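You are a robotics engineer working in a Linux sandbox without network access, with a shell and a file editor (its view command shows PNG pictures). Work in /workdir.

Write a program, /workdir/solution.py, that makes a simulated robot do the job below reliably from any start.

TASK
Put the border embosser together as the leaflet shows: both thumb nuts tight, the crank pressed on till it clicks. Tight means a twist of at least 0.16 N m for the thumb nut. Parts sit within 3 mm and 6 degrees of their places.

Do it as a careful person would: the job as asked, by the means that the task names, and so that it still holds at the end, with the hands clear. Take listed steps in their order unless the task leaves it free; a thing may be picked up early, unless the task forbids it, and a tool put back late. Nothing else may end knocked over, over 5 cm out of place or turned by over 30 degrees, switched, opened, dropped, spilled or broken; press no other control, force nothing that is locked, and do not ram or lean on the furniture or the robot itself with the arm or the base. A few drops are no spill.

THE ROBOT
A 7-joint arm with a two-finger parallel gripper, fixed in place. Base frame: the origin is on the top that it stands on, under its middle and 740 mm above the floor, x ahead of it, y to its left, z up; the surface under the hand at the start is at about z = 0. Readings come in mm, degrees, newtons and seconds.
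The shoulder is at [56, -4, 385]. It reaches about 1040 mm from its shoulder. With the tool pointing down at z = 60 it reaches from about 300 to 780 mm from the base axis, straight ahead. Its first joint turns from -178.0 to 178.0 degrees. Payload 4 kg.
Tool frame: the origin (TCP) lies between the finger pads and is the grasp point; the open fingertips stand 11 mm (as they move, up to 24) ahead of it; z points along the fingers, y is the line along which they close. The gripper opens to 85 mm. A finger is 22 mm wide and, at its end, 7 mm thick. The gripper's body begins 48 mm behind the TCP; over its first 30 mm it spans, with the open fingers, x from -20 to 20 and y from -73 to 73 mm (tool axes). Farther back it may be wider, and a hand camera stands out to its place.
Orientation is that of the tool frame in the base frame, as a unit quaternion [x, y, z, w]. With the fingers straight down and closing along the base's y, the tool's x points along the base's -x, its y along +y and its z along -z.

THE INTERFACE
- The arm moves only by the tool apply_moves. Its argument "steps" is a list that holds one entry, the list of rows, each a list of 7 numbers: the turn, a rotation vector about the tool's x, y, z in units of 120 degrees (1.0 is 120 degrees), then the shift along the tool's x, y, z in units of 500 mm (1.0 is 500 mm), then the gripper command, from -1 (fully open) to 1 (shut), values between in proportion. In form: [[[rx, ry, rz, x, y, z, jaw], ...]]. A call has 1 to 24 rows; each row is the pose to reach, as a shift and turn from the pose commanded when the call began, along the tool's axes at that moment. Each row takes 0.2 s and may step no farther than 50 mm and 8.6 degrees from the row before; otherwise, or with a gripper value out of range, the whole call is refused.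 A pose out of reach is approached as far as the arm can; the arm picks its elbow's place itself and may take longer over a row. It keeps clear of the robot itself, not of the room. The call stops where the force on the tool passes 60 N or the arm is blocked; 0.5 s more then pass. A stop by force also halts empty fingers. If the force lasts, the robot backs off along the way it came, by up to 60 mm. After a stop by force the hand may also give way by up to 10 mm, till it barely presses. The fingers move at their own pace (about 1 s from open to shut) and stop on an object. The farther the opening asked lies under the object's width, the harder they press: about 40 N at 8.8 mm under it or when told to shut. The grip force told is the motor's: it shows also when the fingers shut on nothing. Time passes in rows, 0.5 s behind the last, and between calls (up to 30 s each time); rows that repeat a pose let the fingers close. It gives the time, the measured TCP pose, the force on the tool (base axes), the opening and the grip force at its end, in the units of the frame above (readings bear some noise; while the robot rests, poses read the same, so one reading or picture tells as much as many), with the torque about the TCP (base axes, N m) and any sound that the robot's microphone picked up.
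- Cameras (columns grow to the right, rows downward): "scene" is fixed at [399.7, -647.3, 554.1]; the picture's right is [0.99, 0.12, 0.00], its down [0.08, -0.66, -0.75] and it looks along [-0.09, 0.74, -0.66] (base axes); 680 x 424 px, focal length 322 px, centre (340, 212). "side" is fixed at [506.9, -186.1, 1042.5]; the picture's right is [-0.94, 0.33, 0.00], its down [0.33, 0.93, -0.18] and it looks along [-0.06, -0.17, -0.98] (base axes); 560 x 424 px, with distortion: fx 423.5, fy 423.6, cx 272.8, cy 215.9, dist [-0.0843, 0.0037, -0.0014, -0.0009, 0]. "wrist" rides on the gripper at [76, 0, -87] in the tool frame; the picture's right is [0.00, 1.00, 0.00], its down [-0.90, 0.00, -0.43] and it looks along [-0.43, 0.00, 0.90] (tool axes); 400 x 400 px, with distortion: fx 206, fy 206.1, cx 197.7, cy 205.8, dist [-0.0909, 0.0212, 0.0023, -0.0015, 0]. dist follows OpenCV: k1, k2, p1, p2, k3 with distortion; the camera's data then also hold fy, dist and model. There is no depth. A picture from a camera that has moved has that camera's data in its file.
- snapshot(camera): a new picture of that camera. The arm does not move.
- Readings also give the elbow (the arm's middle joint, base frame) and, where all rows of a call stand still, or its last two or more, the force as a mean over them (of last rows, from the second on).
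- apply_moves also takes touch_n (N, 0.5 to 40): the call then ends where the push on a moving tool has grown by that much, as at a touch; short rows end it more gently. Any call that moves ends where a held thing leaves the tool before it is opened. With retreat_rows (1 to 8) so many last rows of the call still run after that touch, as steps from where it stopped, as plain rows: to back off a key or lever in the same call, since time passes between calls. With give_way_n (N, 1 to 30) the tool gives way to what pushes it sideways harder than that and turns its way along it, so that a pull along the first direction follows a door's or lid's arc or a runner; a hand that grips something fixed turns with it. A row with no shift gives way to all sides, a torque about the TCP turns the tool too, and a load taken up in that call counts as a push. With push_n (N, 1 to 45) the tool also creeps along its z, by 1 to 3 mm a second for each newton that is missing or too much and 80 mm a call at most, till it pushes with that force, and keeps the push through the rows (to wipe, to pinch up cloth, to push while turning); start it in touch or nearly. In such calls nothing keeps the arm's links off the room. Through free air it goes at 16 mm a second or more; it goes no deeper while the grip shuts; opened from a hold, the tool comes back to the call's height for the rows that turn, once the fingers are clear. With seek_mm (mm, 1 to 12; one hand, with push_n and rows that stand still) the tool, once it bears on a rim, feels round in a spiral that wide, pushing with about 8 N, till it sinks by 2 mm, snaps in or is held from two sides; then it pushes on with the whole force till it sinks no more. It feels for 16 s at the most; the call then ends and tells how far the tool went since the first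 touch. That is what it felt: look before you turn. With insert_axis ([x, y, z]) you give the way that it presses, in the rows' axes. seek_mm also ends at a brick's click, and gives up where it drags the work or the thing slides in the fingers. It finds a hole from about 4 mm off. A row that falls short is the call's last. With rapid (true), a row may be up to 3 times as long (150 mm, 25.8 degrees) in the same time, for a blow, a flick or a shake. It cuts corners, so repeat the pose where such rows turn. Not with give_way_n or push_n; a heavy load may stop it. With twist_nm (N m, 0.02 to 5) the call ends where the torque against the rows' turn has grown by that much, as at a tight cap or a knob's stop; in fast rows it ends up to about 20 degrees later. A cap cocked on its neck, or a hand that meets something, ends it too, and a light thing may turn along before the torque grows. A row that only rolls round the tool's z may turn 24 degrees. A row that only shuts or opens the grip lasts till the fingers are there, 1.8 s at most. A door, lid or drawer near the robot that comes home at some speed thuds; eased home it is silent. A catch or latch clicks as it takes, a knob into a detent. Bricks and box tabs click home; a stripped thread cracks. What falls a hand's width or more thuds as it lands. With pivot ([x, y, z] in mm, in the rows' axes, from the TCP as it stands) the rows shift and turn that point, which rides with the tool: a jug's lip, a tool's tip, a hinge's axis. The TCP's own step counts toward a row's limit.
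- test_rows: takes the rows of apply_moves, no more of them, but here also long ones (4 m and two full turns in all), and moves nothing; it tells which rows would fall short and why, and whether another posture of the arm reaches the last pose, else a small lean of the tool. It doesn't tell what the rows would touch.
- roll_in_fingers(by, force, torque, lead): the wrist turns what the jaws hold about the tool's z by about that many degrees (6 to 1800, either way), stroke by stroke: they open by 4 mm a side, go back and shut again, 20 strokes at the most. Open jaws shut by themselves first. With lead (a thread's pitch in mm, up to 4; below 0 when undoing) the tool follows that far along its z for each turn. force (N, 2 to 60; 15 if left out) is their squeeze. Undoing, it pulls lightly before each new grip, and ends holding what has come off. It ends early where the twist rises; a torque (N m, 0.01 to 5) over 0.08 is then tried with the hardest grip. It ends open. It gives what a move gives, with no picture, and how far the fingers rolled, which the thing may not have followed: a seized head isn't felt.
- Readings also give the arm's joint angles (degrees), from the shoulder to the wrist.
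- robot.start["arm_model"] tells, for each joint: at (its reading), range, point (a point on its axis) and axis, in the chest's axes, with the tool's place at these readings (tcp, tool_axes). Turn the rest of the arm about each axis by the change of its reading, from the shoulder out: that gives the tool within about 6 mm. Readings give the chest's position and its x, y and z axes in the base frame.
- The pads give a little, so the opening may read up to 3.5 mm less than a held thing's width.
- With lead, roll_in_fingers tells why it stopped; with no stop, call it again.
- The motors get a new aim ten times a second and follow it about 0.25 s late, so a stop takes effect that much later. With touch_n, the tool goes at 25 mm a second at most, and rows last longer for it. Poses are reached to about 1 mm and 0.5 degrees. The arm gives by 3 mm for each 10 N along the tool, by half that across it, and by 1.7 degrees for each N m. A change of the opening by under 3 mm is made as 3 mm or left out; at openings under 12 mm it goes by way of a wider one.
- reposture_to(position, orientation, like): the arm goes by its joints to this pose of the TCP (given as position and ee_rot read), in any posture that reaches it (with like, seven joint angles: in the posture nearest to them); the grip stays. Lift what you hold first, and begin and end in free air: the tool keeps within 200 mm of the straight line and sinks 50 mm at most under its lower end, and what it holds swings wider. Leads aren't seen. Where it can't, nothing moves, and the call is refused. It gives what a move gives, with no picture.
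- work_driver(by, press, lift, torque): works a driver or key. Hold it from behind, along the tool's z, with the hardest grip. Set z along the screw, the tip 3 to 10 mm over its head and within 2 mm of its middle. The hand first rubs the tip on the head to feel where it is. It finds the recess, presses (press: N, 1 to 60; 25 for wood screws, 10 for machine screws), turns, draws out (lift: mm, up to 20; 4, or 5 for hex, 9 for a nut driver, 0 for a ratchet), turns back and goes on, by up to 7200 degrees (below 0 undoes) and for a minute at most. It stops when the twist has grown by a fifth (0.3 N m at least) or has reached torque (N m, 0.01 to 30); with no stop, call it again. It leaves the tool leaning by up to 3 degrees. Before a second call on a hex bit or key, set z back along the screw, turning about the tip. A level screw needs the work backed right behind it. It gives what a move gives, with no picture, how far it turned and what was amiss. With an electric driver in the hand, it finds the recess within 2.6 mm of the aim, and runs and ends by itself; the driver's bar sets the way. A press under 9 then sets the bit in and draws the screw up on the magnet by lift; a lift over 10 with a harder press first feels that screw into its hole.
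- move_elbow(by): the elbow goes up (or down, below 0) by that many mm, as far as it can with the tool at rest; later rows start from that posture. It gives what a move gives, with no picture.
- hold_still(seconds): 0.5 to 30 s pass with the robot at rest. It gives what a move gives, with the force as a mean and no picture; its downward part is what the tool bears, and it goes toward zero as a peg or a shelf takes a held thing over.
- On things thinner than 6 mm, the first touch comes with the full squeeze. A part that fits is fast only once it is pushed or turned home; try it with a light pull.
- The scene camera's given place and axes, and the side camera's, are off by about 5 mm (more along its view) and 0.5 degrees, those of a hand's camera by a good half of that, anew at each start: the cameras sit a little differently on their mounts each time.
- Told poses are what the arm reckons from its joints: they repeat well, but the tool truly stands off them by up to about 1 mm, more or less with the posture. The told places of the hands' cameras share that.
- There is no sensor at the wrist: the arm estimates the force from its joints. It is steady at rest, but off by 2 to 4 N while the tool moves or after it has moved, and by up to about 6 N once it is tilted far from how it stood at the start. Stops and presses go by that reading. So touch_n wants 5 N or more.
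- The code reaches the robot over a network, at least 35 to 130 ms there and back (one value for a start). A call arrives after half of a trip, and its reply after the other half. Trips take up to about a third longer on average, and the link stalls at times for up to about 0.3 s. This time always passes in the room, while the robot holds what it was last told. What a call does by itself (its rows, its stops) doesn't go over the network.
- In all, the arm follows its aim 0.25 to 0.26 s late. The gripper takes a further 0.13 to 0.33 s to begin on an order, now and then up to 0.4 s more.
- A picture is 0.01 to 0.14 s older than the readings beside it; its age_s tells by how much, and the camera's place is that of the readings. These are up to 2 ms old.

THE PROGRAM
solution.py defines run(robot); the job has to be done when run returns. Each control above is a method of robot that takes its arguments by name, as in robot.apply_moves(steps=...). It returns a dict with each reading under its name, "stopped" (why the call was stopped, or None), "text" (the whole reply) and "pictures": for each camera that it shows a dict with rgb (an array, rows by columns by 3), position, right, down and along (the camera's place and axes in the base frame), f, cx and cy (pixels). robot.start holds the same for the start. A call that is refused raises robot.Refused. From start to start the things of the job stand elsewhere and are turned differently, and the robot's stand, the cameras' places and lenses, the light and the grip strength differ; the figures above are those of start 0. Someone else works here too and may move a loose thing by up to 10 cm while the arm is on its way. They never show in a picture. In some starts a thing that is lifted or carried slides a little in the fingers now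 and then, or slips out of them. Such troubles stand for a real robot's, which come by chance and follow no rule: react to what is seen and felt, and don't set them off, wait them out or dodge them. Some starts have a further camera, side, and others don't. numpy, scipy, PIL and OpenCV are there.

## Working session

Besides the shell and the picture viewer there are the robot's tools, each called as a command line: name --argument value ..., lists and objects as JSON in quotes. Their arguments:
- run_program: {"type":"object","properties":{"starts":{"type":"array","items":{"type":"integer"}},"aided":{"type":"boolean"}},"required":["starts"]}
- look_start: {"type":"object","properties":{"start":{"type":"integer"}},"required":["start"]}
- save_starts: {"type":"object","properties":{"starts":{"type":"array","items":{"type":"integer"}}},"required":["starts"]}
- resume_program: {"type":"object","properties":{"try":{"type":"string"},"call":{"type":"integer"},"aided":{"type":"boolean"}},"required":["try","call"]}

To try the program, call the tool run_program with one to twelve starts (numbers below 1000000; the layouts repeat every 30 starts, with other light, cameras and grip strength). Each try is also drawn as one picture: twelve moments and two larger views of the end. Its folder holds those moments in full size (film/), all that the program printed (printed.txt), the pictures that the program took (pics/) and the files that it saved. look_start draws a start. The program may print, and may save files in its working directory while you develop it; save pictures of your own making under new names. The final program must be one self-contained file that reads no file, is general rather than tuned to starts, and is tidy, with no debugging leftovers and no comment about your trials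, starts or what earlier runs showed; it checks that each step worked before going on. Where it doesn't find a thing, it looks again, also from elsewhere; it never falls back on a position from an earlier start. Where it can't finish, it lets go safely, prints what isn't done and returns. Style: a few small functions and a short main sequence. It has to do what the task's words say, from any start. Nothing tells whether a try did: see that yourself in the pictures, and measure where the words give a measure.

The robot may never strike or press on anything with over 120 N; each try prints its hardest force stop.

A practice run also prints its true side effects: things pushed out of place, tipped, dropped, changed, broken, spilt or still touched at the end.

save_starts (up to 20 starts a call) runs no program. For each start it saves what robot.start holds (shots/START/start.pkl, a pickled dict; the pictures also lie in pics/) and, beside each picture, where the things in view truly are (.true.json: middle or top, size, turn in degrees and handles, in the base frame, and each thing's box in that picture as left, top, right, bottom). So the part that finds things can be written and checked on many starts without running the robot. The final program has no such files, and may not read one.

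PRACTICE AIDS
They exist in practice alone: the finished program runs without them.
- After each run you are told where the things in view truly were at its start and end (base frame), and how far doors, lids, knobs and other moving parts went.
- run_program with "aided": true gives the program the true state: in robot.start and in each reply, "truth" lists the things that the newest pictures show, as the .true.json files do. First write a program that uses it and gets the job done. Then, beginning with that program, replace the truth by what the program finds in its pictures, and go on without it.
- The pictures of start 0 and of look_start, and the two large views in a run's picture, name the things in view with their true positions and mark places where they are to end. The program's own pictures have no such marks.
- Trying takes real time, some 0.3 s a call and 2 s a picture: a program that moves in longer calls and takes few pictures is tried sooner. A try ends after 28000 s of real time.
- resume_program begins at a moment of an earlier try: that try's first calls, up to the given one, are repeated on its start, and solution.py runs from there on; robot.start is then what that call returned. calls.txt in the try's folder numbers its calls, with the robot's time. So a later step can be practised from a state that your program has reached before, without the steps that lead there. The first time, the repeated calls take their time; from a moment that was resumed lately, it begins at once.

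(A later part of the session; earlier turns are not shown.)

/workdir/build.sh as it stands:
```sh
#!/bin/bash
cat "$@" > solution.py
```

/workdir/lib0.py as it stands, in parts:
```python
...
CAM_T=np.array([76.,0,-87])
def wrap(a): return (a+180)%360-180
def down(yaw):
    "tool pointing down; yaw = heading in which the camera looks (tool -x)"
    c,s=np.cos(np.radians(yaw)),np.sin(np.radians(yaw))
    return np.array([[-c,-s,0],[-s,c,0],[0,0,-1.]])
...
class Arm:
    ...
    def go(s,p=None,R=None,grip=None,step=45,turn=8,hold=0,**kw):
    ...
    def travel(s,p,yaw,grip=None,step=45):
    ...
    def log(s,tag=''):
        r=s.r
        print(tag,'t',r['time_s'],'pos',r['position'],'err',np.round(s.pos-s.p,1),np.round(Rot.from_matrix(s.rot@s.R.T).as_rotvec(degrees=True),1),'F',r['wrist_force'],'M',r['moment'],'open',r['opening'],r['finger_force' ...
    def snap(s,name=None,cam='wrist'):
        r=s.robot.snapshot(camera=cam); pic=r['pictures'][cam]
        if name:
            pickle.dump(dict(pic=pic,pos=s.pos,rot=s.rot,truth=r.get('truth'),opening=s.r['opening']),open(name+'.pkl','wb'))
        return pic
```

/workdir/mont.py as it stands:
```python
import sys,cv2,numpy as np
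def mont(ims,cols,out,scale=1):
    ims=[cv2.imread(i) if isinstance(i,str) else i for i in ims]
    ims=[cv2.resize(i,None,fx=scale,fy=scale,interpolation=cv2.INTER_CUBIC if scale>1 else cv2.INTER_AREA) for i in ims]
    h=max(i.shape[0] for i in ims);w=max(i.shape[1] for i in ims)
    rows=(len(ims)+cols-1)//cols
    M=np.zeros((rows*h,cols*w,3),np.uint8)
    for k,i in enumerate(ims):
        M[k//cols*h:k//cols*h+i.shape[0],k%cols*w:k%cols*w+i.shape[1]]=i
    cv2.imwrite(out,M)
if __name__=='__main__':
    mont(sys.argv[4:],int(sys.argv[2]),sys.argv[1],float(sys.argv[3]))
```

View /workdir/v/leaf.png

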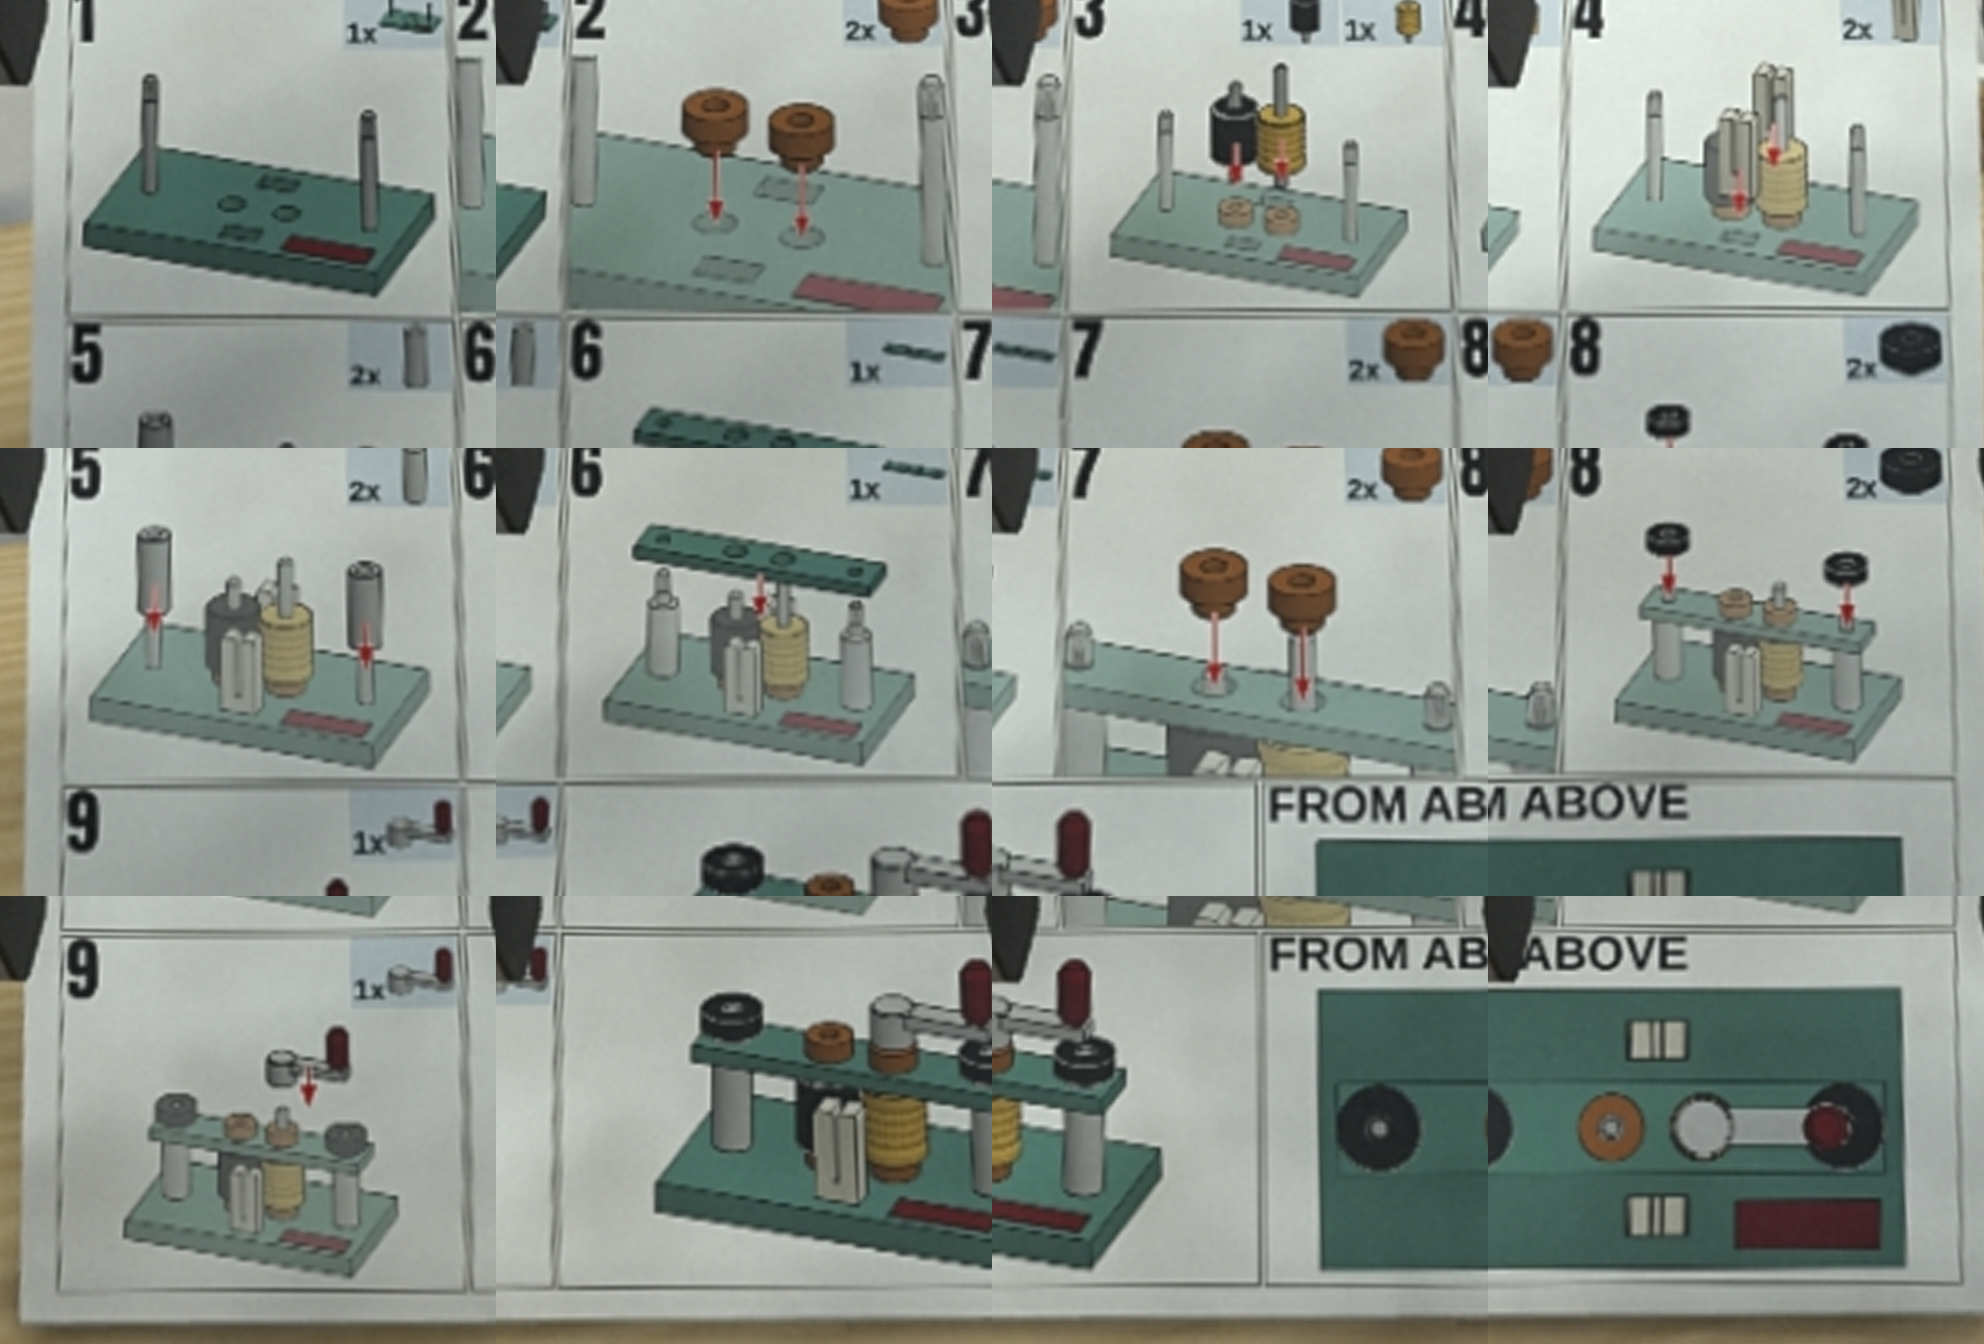

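```bash
cd /workdir; cat > pv.py <<'E'
import pickle,sys,cv2
from mont import mont
mont([pickle.load(open(f,'rb'))['pic']['rgb'][...,::-1].copy() for f in sys.argv[4:]],int(sys.argv[2]),sys.argv[1],float(sys.argv[3]))
E
python3 pv.py v/a.png 3 1.6 runs/005_start1/part{0,1,2,3,4,5}.pkl; python3 pv.py v/b.png 3 1.6 runs/005_start1/part{6,7,8,9,12,13}.pkl; python3 -c "
import pickle
d=pickle.load(open('runs/005_start1/part4.pkl','rb'))
print(d['truth'])"
```

```text
[{'name': 'bronze bush', 'centre': [200.0, -320.0, 16.0], 'size': [22.0, 22.0, 17.0], 'yaw': -86.0, 'tilt': 0, 'foot_top_z': [8.0, 25.0]}, {'name': 'bronze bush', 'centre': [647.0, -428.0, 16.0], 'size': [22.0, 22.0, 17.0], 'yaw': 47.0, 'tilt': 0, 'foot_top_z': [8.0, 25.0]}, {'name': 'bronze bush', 'centre': [367.0, -330.0, 16.0], 'size': [22.0, 22.0, 17.0], 'yaw': 30.0, 'tilt': 0, 'foot_top_z': [8.0, 25.0]}, {'name': 'bronze bush', 'centre': [573.0, -393.0, 16.0], 'size': [22.0, 22.0, 17.0], 'yaw': -11.0, 'tilt': 0, 'foot_top_z': [8.0, 25.0]}, {'name': 'brass pattern roller', 'centre': [576.0, -152.0, 51.0], 'size': [30.0, 30.0, 86.0], 'yaw': 107.0, 'tilt': 0, 'foot_top_z': [8.0, 94.0]}, {'name': 'rubber roller', 'centre': [659.0, -163.0, 42.0], 'size': [30.0, 30.0, 68.0], 'yaw': 90.0, 'tilt': 0, 'foot_top_z': [8.0, 76.0]}, {'name': 'strip guide', 'centre': [220.0, -190.0, 34.0], 'size': [20.0, 12.0, 52.0], 'yaw': -20.0, 'tilt': 0, 'foot_top_z': [8.0, 60.0]}, {'name': 'spacer sleeve', 'centre': [225.0, -270.0, 31.0], 'size': [18.0, 18.0, 46.0], 'yaw': 0.0, 'tilt': 0, 'foot_top_z': [8.0, 55.0]}, {'name': 'strip guide', 'centre': [730.0, -190.0, 34.0], 'size': [20.0, 12.0, 52.0], 'yaw': 20.0, 'tilt': 0, 'foot_top_z': [8.0, 60.0]}, {'name': 'spacer sleeve', 'centre': [725.0, -270.0, 31.0], 'size': [18.0, 18.0, 46.0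], 'yaw': 0.0, 'tilt': 0, 'foot_top_z': [8.0, 55.0]}, {'name': 'bridge plate', 'centre': [475.0, -332.0, 22.0], 'size': [152.0, 30.0, 8.0], 'yaw': 0.0, 'tilt': 0, 'foot_top_z': [18.0, 26.0]}, {'name': 'thumb nut', 'centre': [163.0, -170.0, 15.0], 'size': [28.0, 28.0, 14.0], 'yaw': -7.0, 'tilt': 0, 'foot_top_z': [8.0, 22.0]}, {'name': 'thumb nut', 'centre': [793.0, -262.0, 15.0], 'size': [28.0, 28.0, 14.0], 'yaw': -95.0, 'tilt': 0, 'foot_top_z': [8.0, 22.0]}, {'name': 'hand crank', 'centre': [468.0, -444.0, 13.0], 'size': [58.0, 20.0, 46.0], 'yaw': -9.0, 'tilt': 90, 'foot_top_z': [-4.0, 30.0]}, {'name': 'border embosser board', 'centre': [475.0, -280.0, 13.0], 'size': [700.0, 300.0, 25.0], 'yaw': 0.0, 'tilt': 0, 'foot_top_z': [0.0, 25.0]}, {'name': 'embosser base', 'centre': [475.0, -230.0, 50.0], 'size': [164.0, 92.0, 84.0], 'yaw': 0.0, 'tilt': 0, 'foot_top_z': [8.0, 92.0]}]
```

View /workdir/v/a.png

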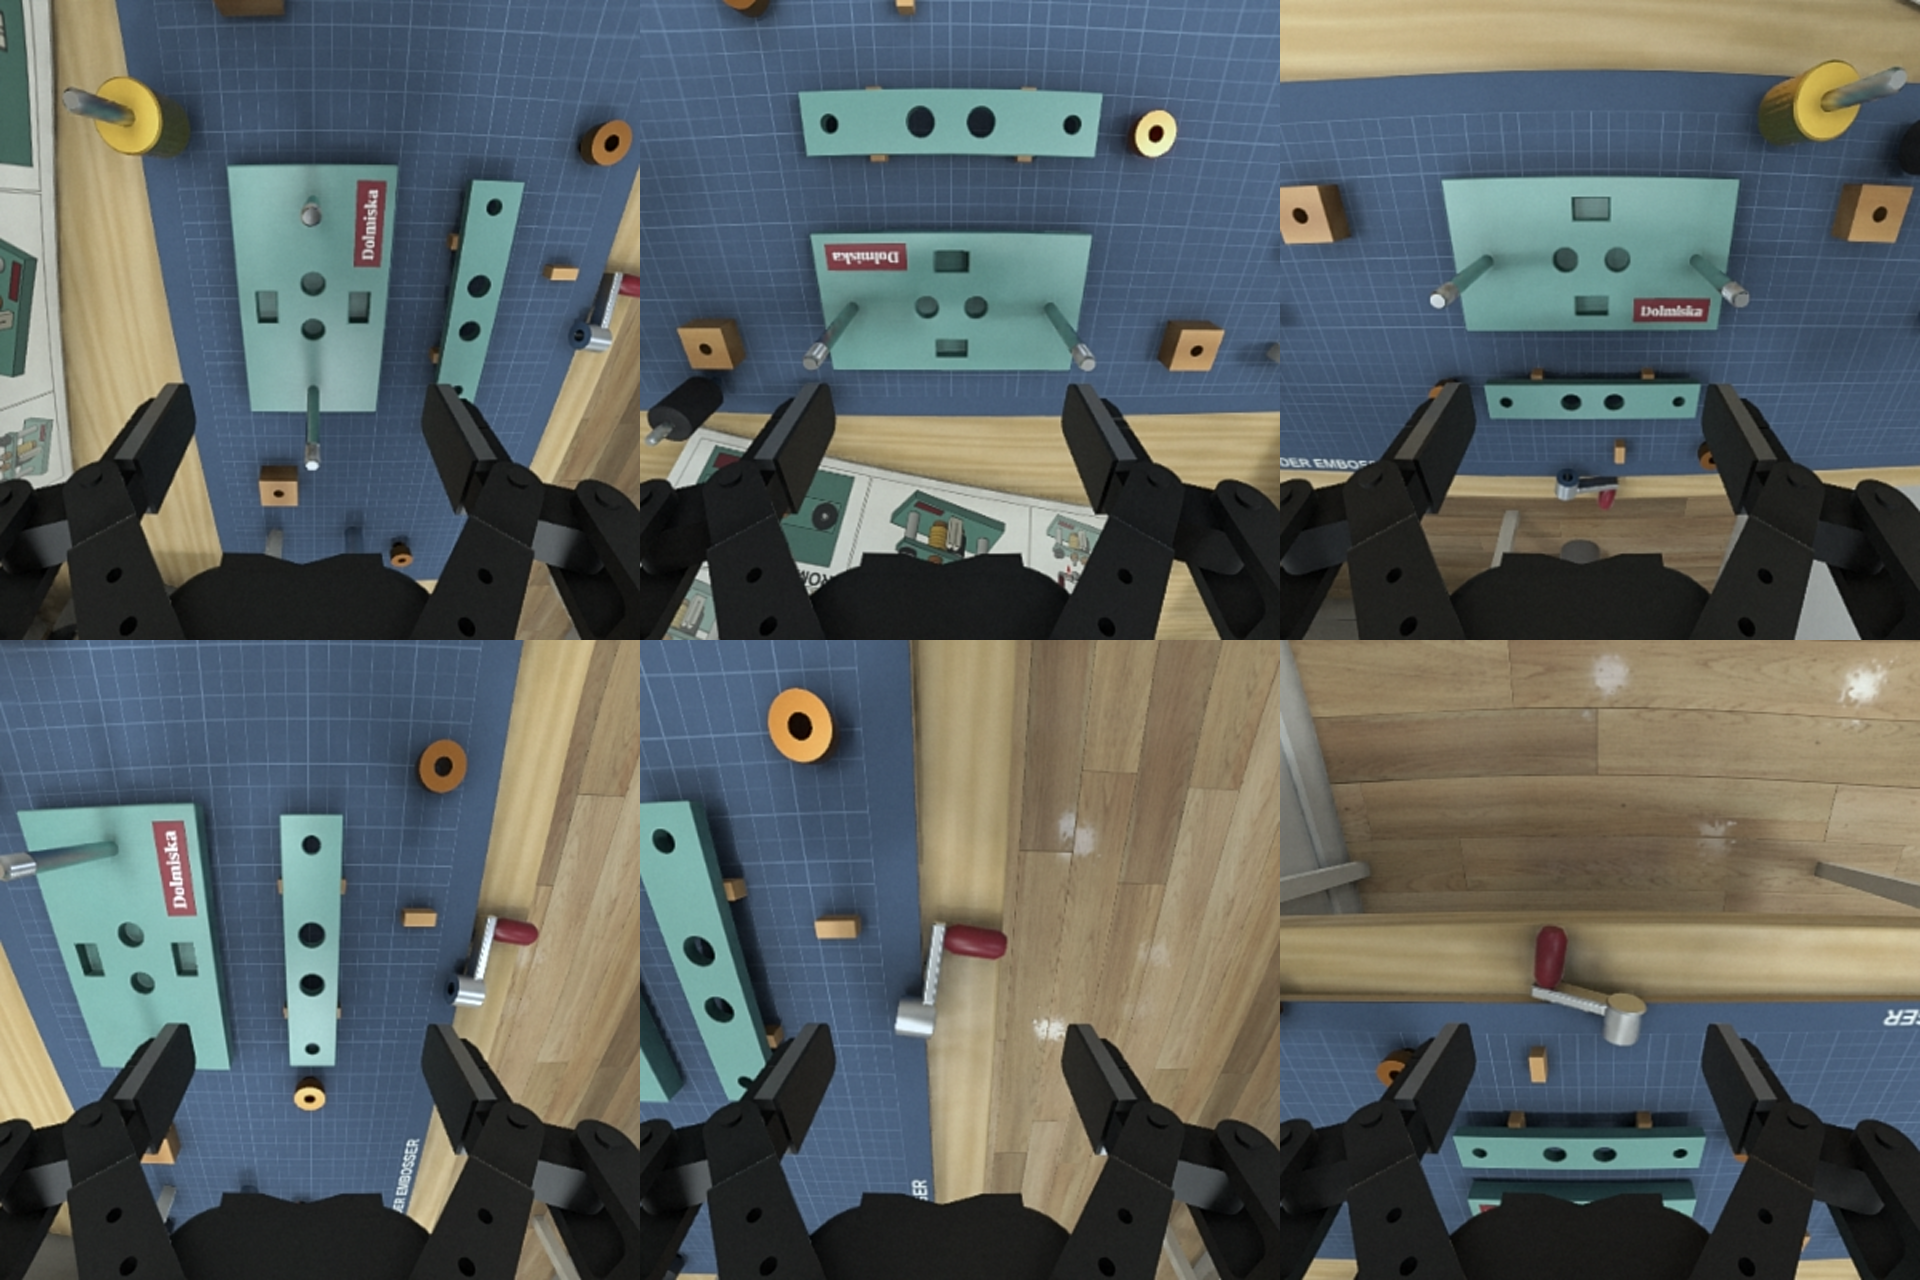

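View /workdir/v/b.png

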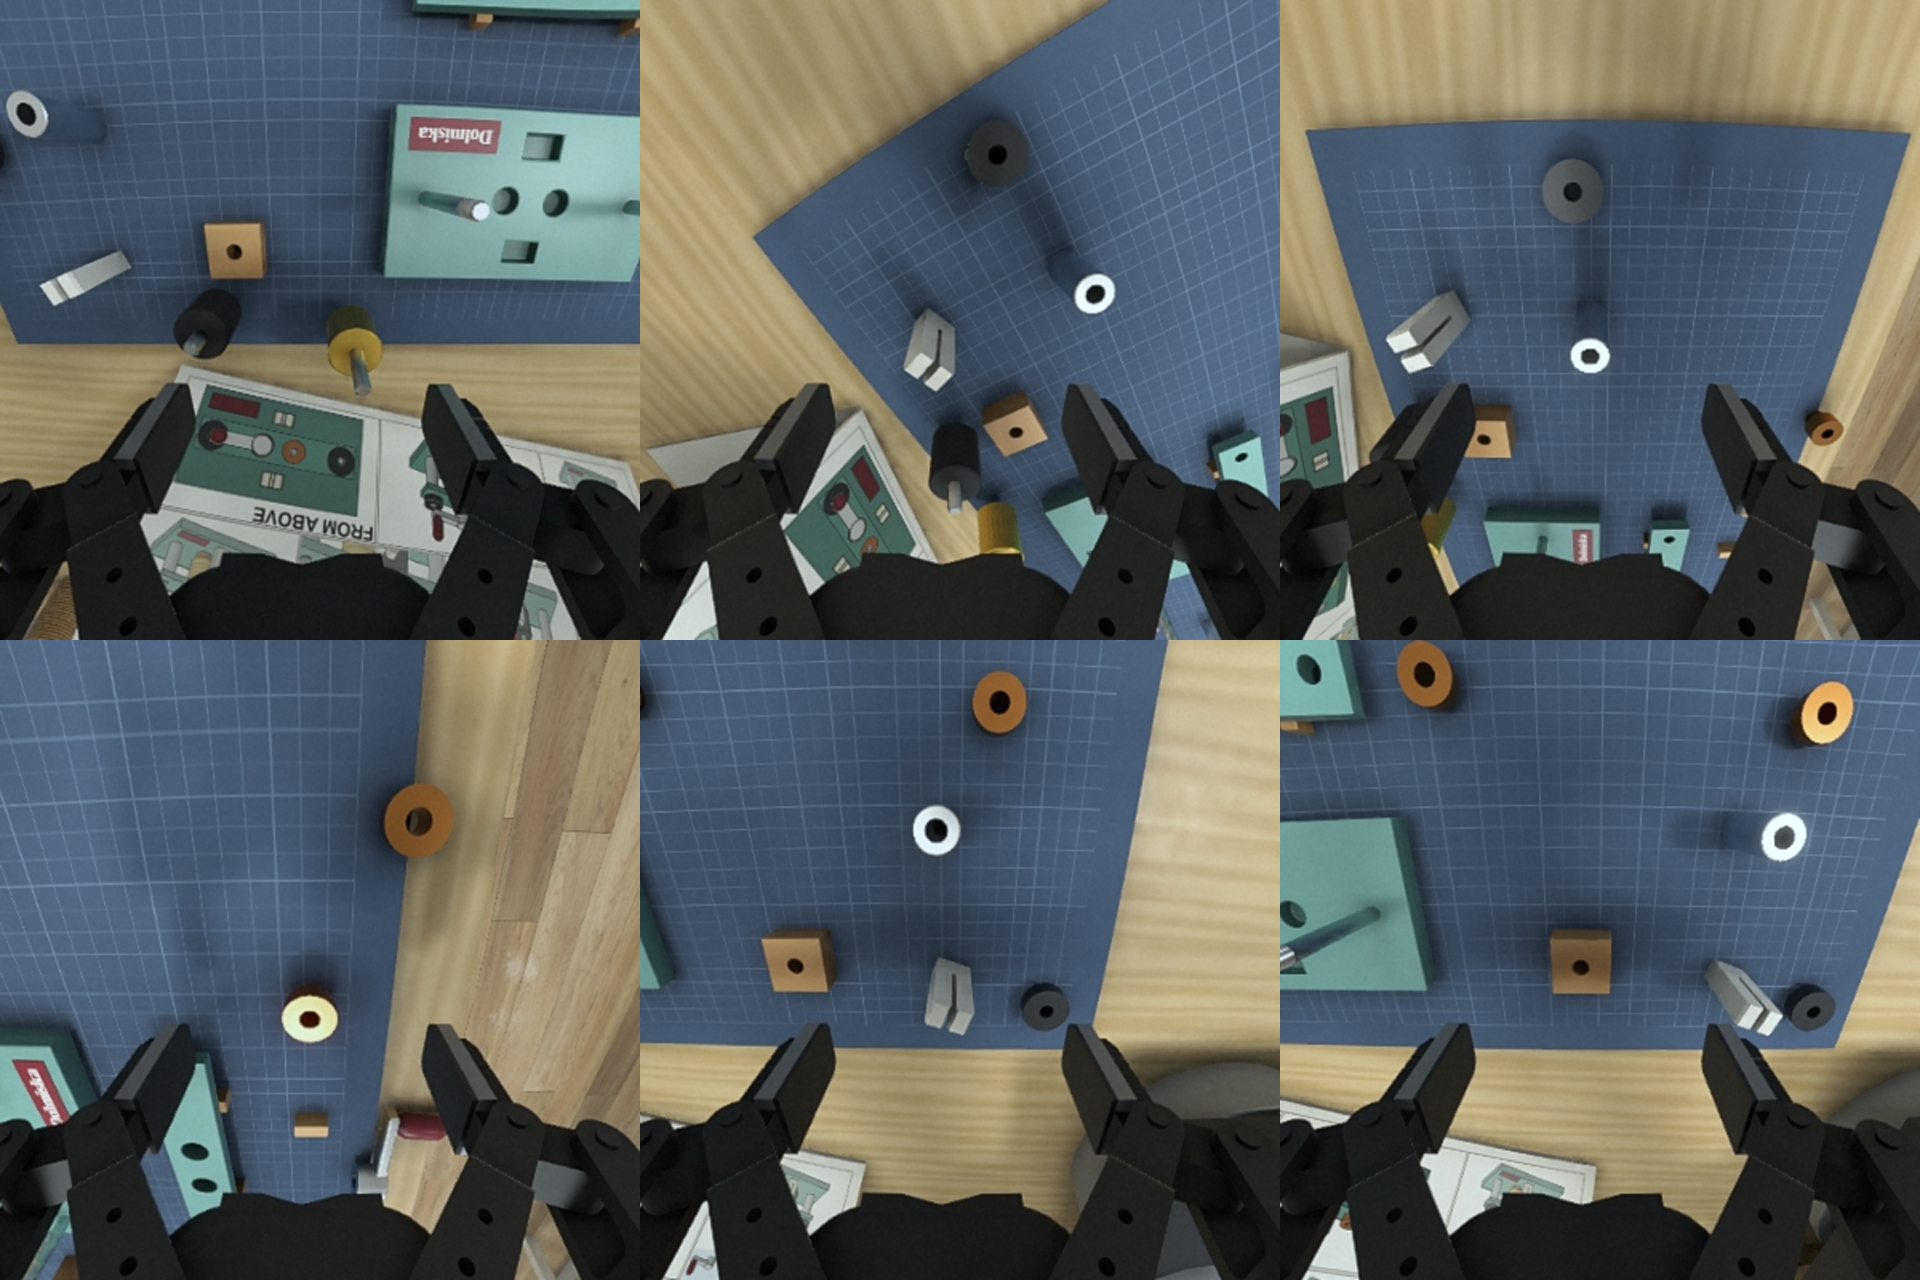

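```bash
cd /workdir
cat > t1.py <<'E'
import time
def run(robot):
    a=Arm(robot); t0=time.time()
    def view(name,t,yaw,tilt,d):
        R=down(yaw)@Rot.from_rotvec([0,np.radians(-tilt),0]).as_matrix()
        al=R@np.array([-0.43,0,0.9]); p=np.array(t)-al*d-R@CAM_T
        a.go([a.p[0],a.p[1],max(a.p[2],150)]); a.travel([p[0],p[1],max(150,p[2])],yaw); a.go([p[0],p[1],max(150,p[2])],R);a.go(p,R,hold=1); a.log(name); a.snap(name)
    for k,yaw in enumerate((90,135,180,225,270,30)):
        view(f'base{k}',[475,-245,24],yaw,-10*(k%2),220-10*(k%3))
    view('base6',[475,-230,50],90,30,190)
    view('bush0',[445,-409,16],90,45,125)
    view('bush1',[445,-409,16],180,-20,130)
    view('bush2',[445,-409,16],120,0,125)
    view('rest0',[510,-400,16],90,45,130)
    view('nut0',[360,-312,16],90,45,130)
    view('nut1',[360,-312,16],90,0,125)
    view('crank0',[208,-322,17],90,-20,140)
    view('crank1',[208,-322,17],90,40,150)
    view('crank2',[208,-322,17],180,0,150)
    view('crank3',[208,-322,17],270,10,160)
    view('brass0',[272,-204,50],110,40,170)
    view('brass1',[272,-204,94],110,0,130)
    view('rubber0',[623,-160,42],100,45,160)
    view('rubber1',[623,-160,76],100,0,130)
    view('guide0',[730,-190,34],110,45,150)
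    view('guide1',[730,-190,60],110,0,130)
    view('sleeve0',[725,-270,31],90,45,140)
    view('sleeve1',[725,-270,55],90,0,125)
    a.go(a.p+[0,0,120]); a.travel([380,-440,330],180)
    for k,(yaw,g) in enumerate(((180,85),(90,85),(90,40),(90,20),(90,0))):
        a.travel([380,-440,330],yaw,grip=g); a.go(hold=5); a.log(); a.snap(f'hand{k}','scene'); a.snap(f'fing{k}')
    print(time.time()-t0)
E
./build.sh lib0.py t1.py
```

```text
(no output)
```

run_program --starts '[0]' --aided true

```text
start 0: the program ran to its end; ended at 181 s after 151 calls; force stops 0; side effects: none; picture: runs/006_start0/film.png
truly, at the start (base frame, mm): bronze bush middle [141.0, -310.0, 16.0], turned -147.0 degrees; bronze bush middle [607.0, -410.0, 16.0], turned -167.0 degrees; bronze bush middle [445.0, -409.0, 16.0], turned -147.0 degrees; bronze bush middle [639.0, -341.0, 16.0], turned -96.0 degrees; brass pattern roller middle [272.0, -204.0, 51.0], turned -15.0 degrees; rubber roller middle [623.0, -160.0, 42.0], turned 50.0 degrees; strip guide middle [220.0, -190.0, 34.0], turned -20.0 degrees; spacer sleeve middle [225.0, -270.0, 31.0], turned 0.0 degrees; strip guide middle [730.0, -190.0, 34.0], turned 20.0 degrees; spacer sleeve middle [725.0, -270.0, 31.0], turned 0.0 degrees; bridge plate middle [475.0, -332.0, 22.0], turned 0.0 degrees; thumb nut middle [360.0, -312.0, 15.0], turned 50.0 degrees; thumb nut middle [789.0, -374.0, 15.0], turned 32.0 degrees; hand crank middle [208.0, -322.0, 17.0], turned -3.0 degrees; embosser base middle [475.0, -230.0, 50.0], turned 0.0 degrees; border embosser board middle [475.0, -280.0, 13.0], turned 0.0 degrees
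truly, at the end (base frame, mm): bronze bush middle [141.0, -310.0, 16.0], turned -147.0 degrees; bronze bush middle [607.0, -410.0, 16.0], turned -167.0 degrees; bronze bush middle [445.0, -409.0, 16.0], turned -147.0 degrees; bronze bush middle [639.0, -341.0, 16.0], turned -96.0 degrees; brass pattern roller middle [272.0, -204.0, 51.0], turned -15.0 degrees; rubber roller middle [623.0, -160.0, 42.0], turned 50.0 degrees; strip guide middle [220.0, -190.0, 34.0], turned -20.0 degrees; spacer sleeve middle [225.0, -270.0, 31.0], turned 0.0 degrees; strip guide middle [730.0, -190.0, 34.0], turned 20.0 degrees; spacer sleeve middle [725.0, -270.0, 31.0], turned 0.0 degrees; bridge plate middle [475.0, -332.0, 22.0], turned 0.0 degrees; thumb nut middle [360.0, -312.0, 15.0], turned 50.0 degrees; thumb nut middle [789.0, -374.0, 15.0], turned 32.0 degrees; hand crank middle [208.0, -322.0, 17.0], turned -3.0 degrees; border embosser board middle [475.0, -280.0, 13.0], turned 0.0 degrees; embosser base middle [475.0, -230.0, 50.0], turned 0.0 degrees
101 -115  124  -94 -117  175] stop None
brass0 t 109.1 pos [285.5, -241.5, 101.8] err [-0.3  0.3 -0.6] [-0.1  0.1  0.3] F [-1.9, 1.6, -0.3] M [-0.16, -0.41, -0.14] open 85.1 0.1 J [ -91   94  -85   89 -123 -100  110] stop None
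brass1 t 113.3 pos [264.6, -185.4, 123.2] err [-0.5 -0.3 -0.8] [0.2 0.4 0.2] F [0.9, 0.7, 0.9] M [-0.05, 0.1, 0.04] open 85.1 0.0 J [-90  73 -84 136 -98 -74  66] stop None
rubber0 t 120.0 pos [627.1, -192.4, 85.2] err [-2.   2.3 -2.2] [-0.   0.3  0.2] F [-0.5, 1.7, -1.7] M [-0.03, -0.2, -0.12] open 85.1 0.0 J [ -34   97  -89    1 -125 -113  128] stop None
   !! None []
   !! None []
   !! None []
rubber1 t 132.9 pos [619.8, -154.1, 147.7] err [0. 0. 0.] [0. 0. 0.] F [1.4, 1.0, -0.3] M [-0.15, 0.18, -0.13] open 85.1 0.0 J [ -17   58   -4   61 -175  -70 -175] stop None
   !! None []
   !! None []
guide0 t 144.8 pos [736.5, -213.5, 149.8] err [0. 0. 0.] [0. 0. 0.] F [0.2, -0.5, -0.2] M [0.06, 0.03, -0.09] open 85.1 0.2 J [ -21   85  -66    3 -120  -98  127] stop None
guide1 t 149.1 pos [722.9, -171.1, 89.1] err [-0.2  0.  -0.9] [-0.   0.2 -0. ] F [2.3, 1.5, 0.7] M [-0.32, 0.32, 0.0] open 85.1 0.0 J [ -30   82  -66   41 -113  -81  102] stop None
   !! None []
   !! None []
sleeve0 t 155.0 pos [723.2, -284.5, 147.0] err [0. 0. 0.] [0. 0. 0.] F [1.5, 1.9, 0.4] M [-0.31, 0.15, -0.03] open 85.1 0.1 J [ -27   84  -68    5 -117  -95  111] stop None
sleeve1 t 159.8 pos [724.4, -248.6, 80.4] err [-0.6 -0.8 -0.1] [ 0.1  0.1 -0.2] F [0.3, 1.9, -0.2] M [-0.47, 0.02, -0.07] open 85.1 0.0 J [ -31   85  -65   29 -114  -83   95] stop None
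   !! None []
   !! None []
 t 166.7 pos [411.0, -422.3, 318.1] err [0.1 0.  0.1] [0. 0. 0.] F [0.3, 1.3, -1.3] M [-0.21, 0.01, -0.04] open 85.1 0.1 J [ -77   78 -115   70  -93 -117  175] stop None
 t 171.2 pos [380.0, -439.7, 329.7] err [ 0.   0.3 -0.3] [-0.1 -0.1  0. ] F [0.0, -0.4, -1.0] M [0.05, 0.07, -0.1] open 85.1 0.1 J [ -86   62  -89   70 -116  -98  104] stop None
 t 174.6 pos [380.0, -439.7, 329.7] err [ 0.   0.3 -0.3] [-0.1 -0.1  0. ] F [0.0, -0.4, -1.0] M [0.06, 0.07, -0.09] open 40.1 0.1 J [ -86   62  -89   70 -116  -98  104] stop None
 t 177.8 pos [380.0, -439.7, 329.7] err [ 0.   0.3 -0.3] [-0.1 -0.1  0. ] F [0.1, -0.4, -1.0] M [0.06, 0.08, -0.09] open 19.9 0.1 J [ -86   62  -89   70 -116  -98  104] stop None
 t 180.8 pos [380.0, -439.7, 329.7] err [ 0.   0.3 -0.3] [-0.1 -0.1  0. ] F [0.0, -0.4, -1.0] M [0.06, 0.08, -0.1] open 0.0 31.0 J [ -86   62  -89   70 -116  -98  104] stop None
141.84245252609253
```

```bash
cd /workdir; R=$(ls -d runs/* | tail -1); echo $R; grep -n '!!' $R/printed.txt; python3 pv.py v/a.png 4 1.25 $R/{base6,bush0,bush1,rest0,nut0,crank0,crank1,crank2,crank3,brass0,brass1,rubber0}.pkl;  python3 pv.py v/b.png 3 1 $R/{hand0,hand1,hand2,hand4,fing2,fing4}.pkl
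```

```text
runs/006_start0
8:   !! None []
12:   !! None []
13:   !! None []
20:   !! None []
21:   !! None []
22:   !! None []
27:   !! None []
28:   !! None []
29:   !! None []
31:   !! None []
32:   !! None []
35:   !! None []
36:   !! None []
39:   !! None []
40:   !! None []
```

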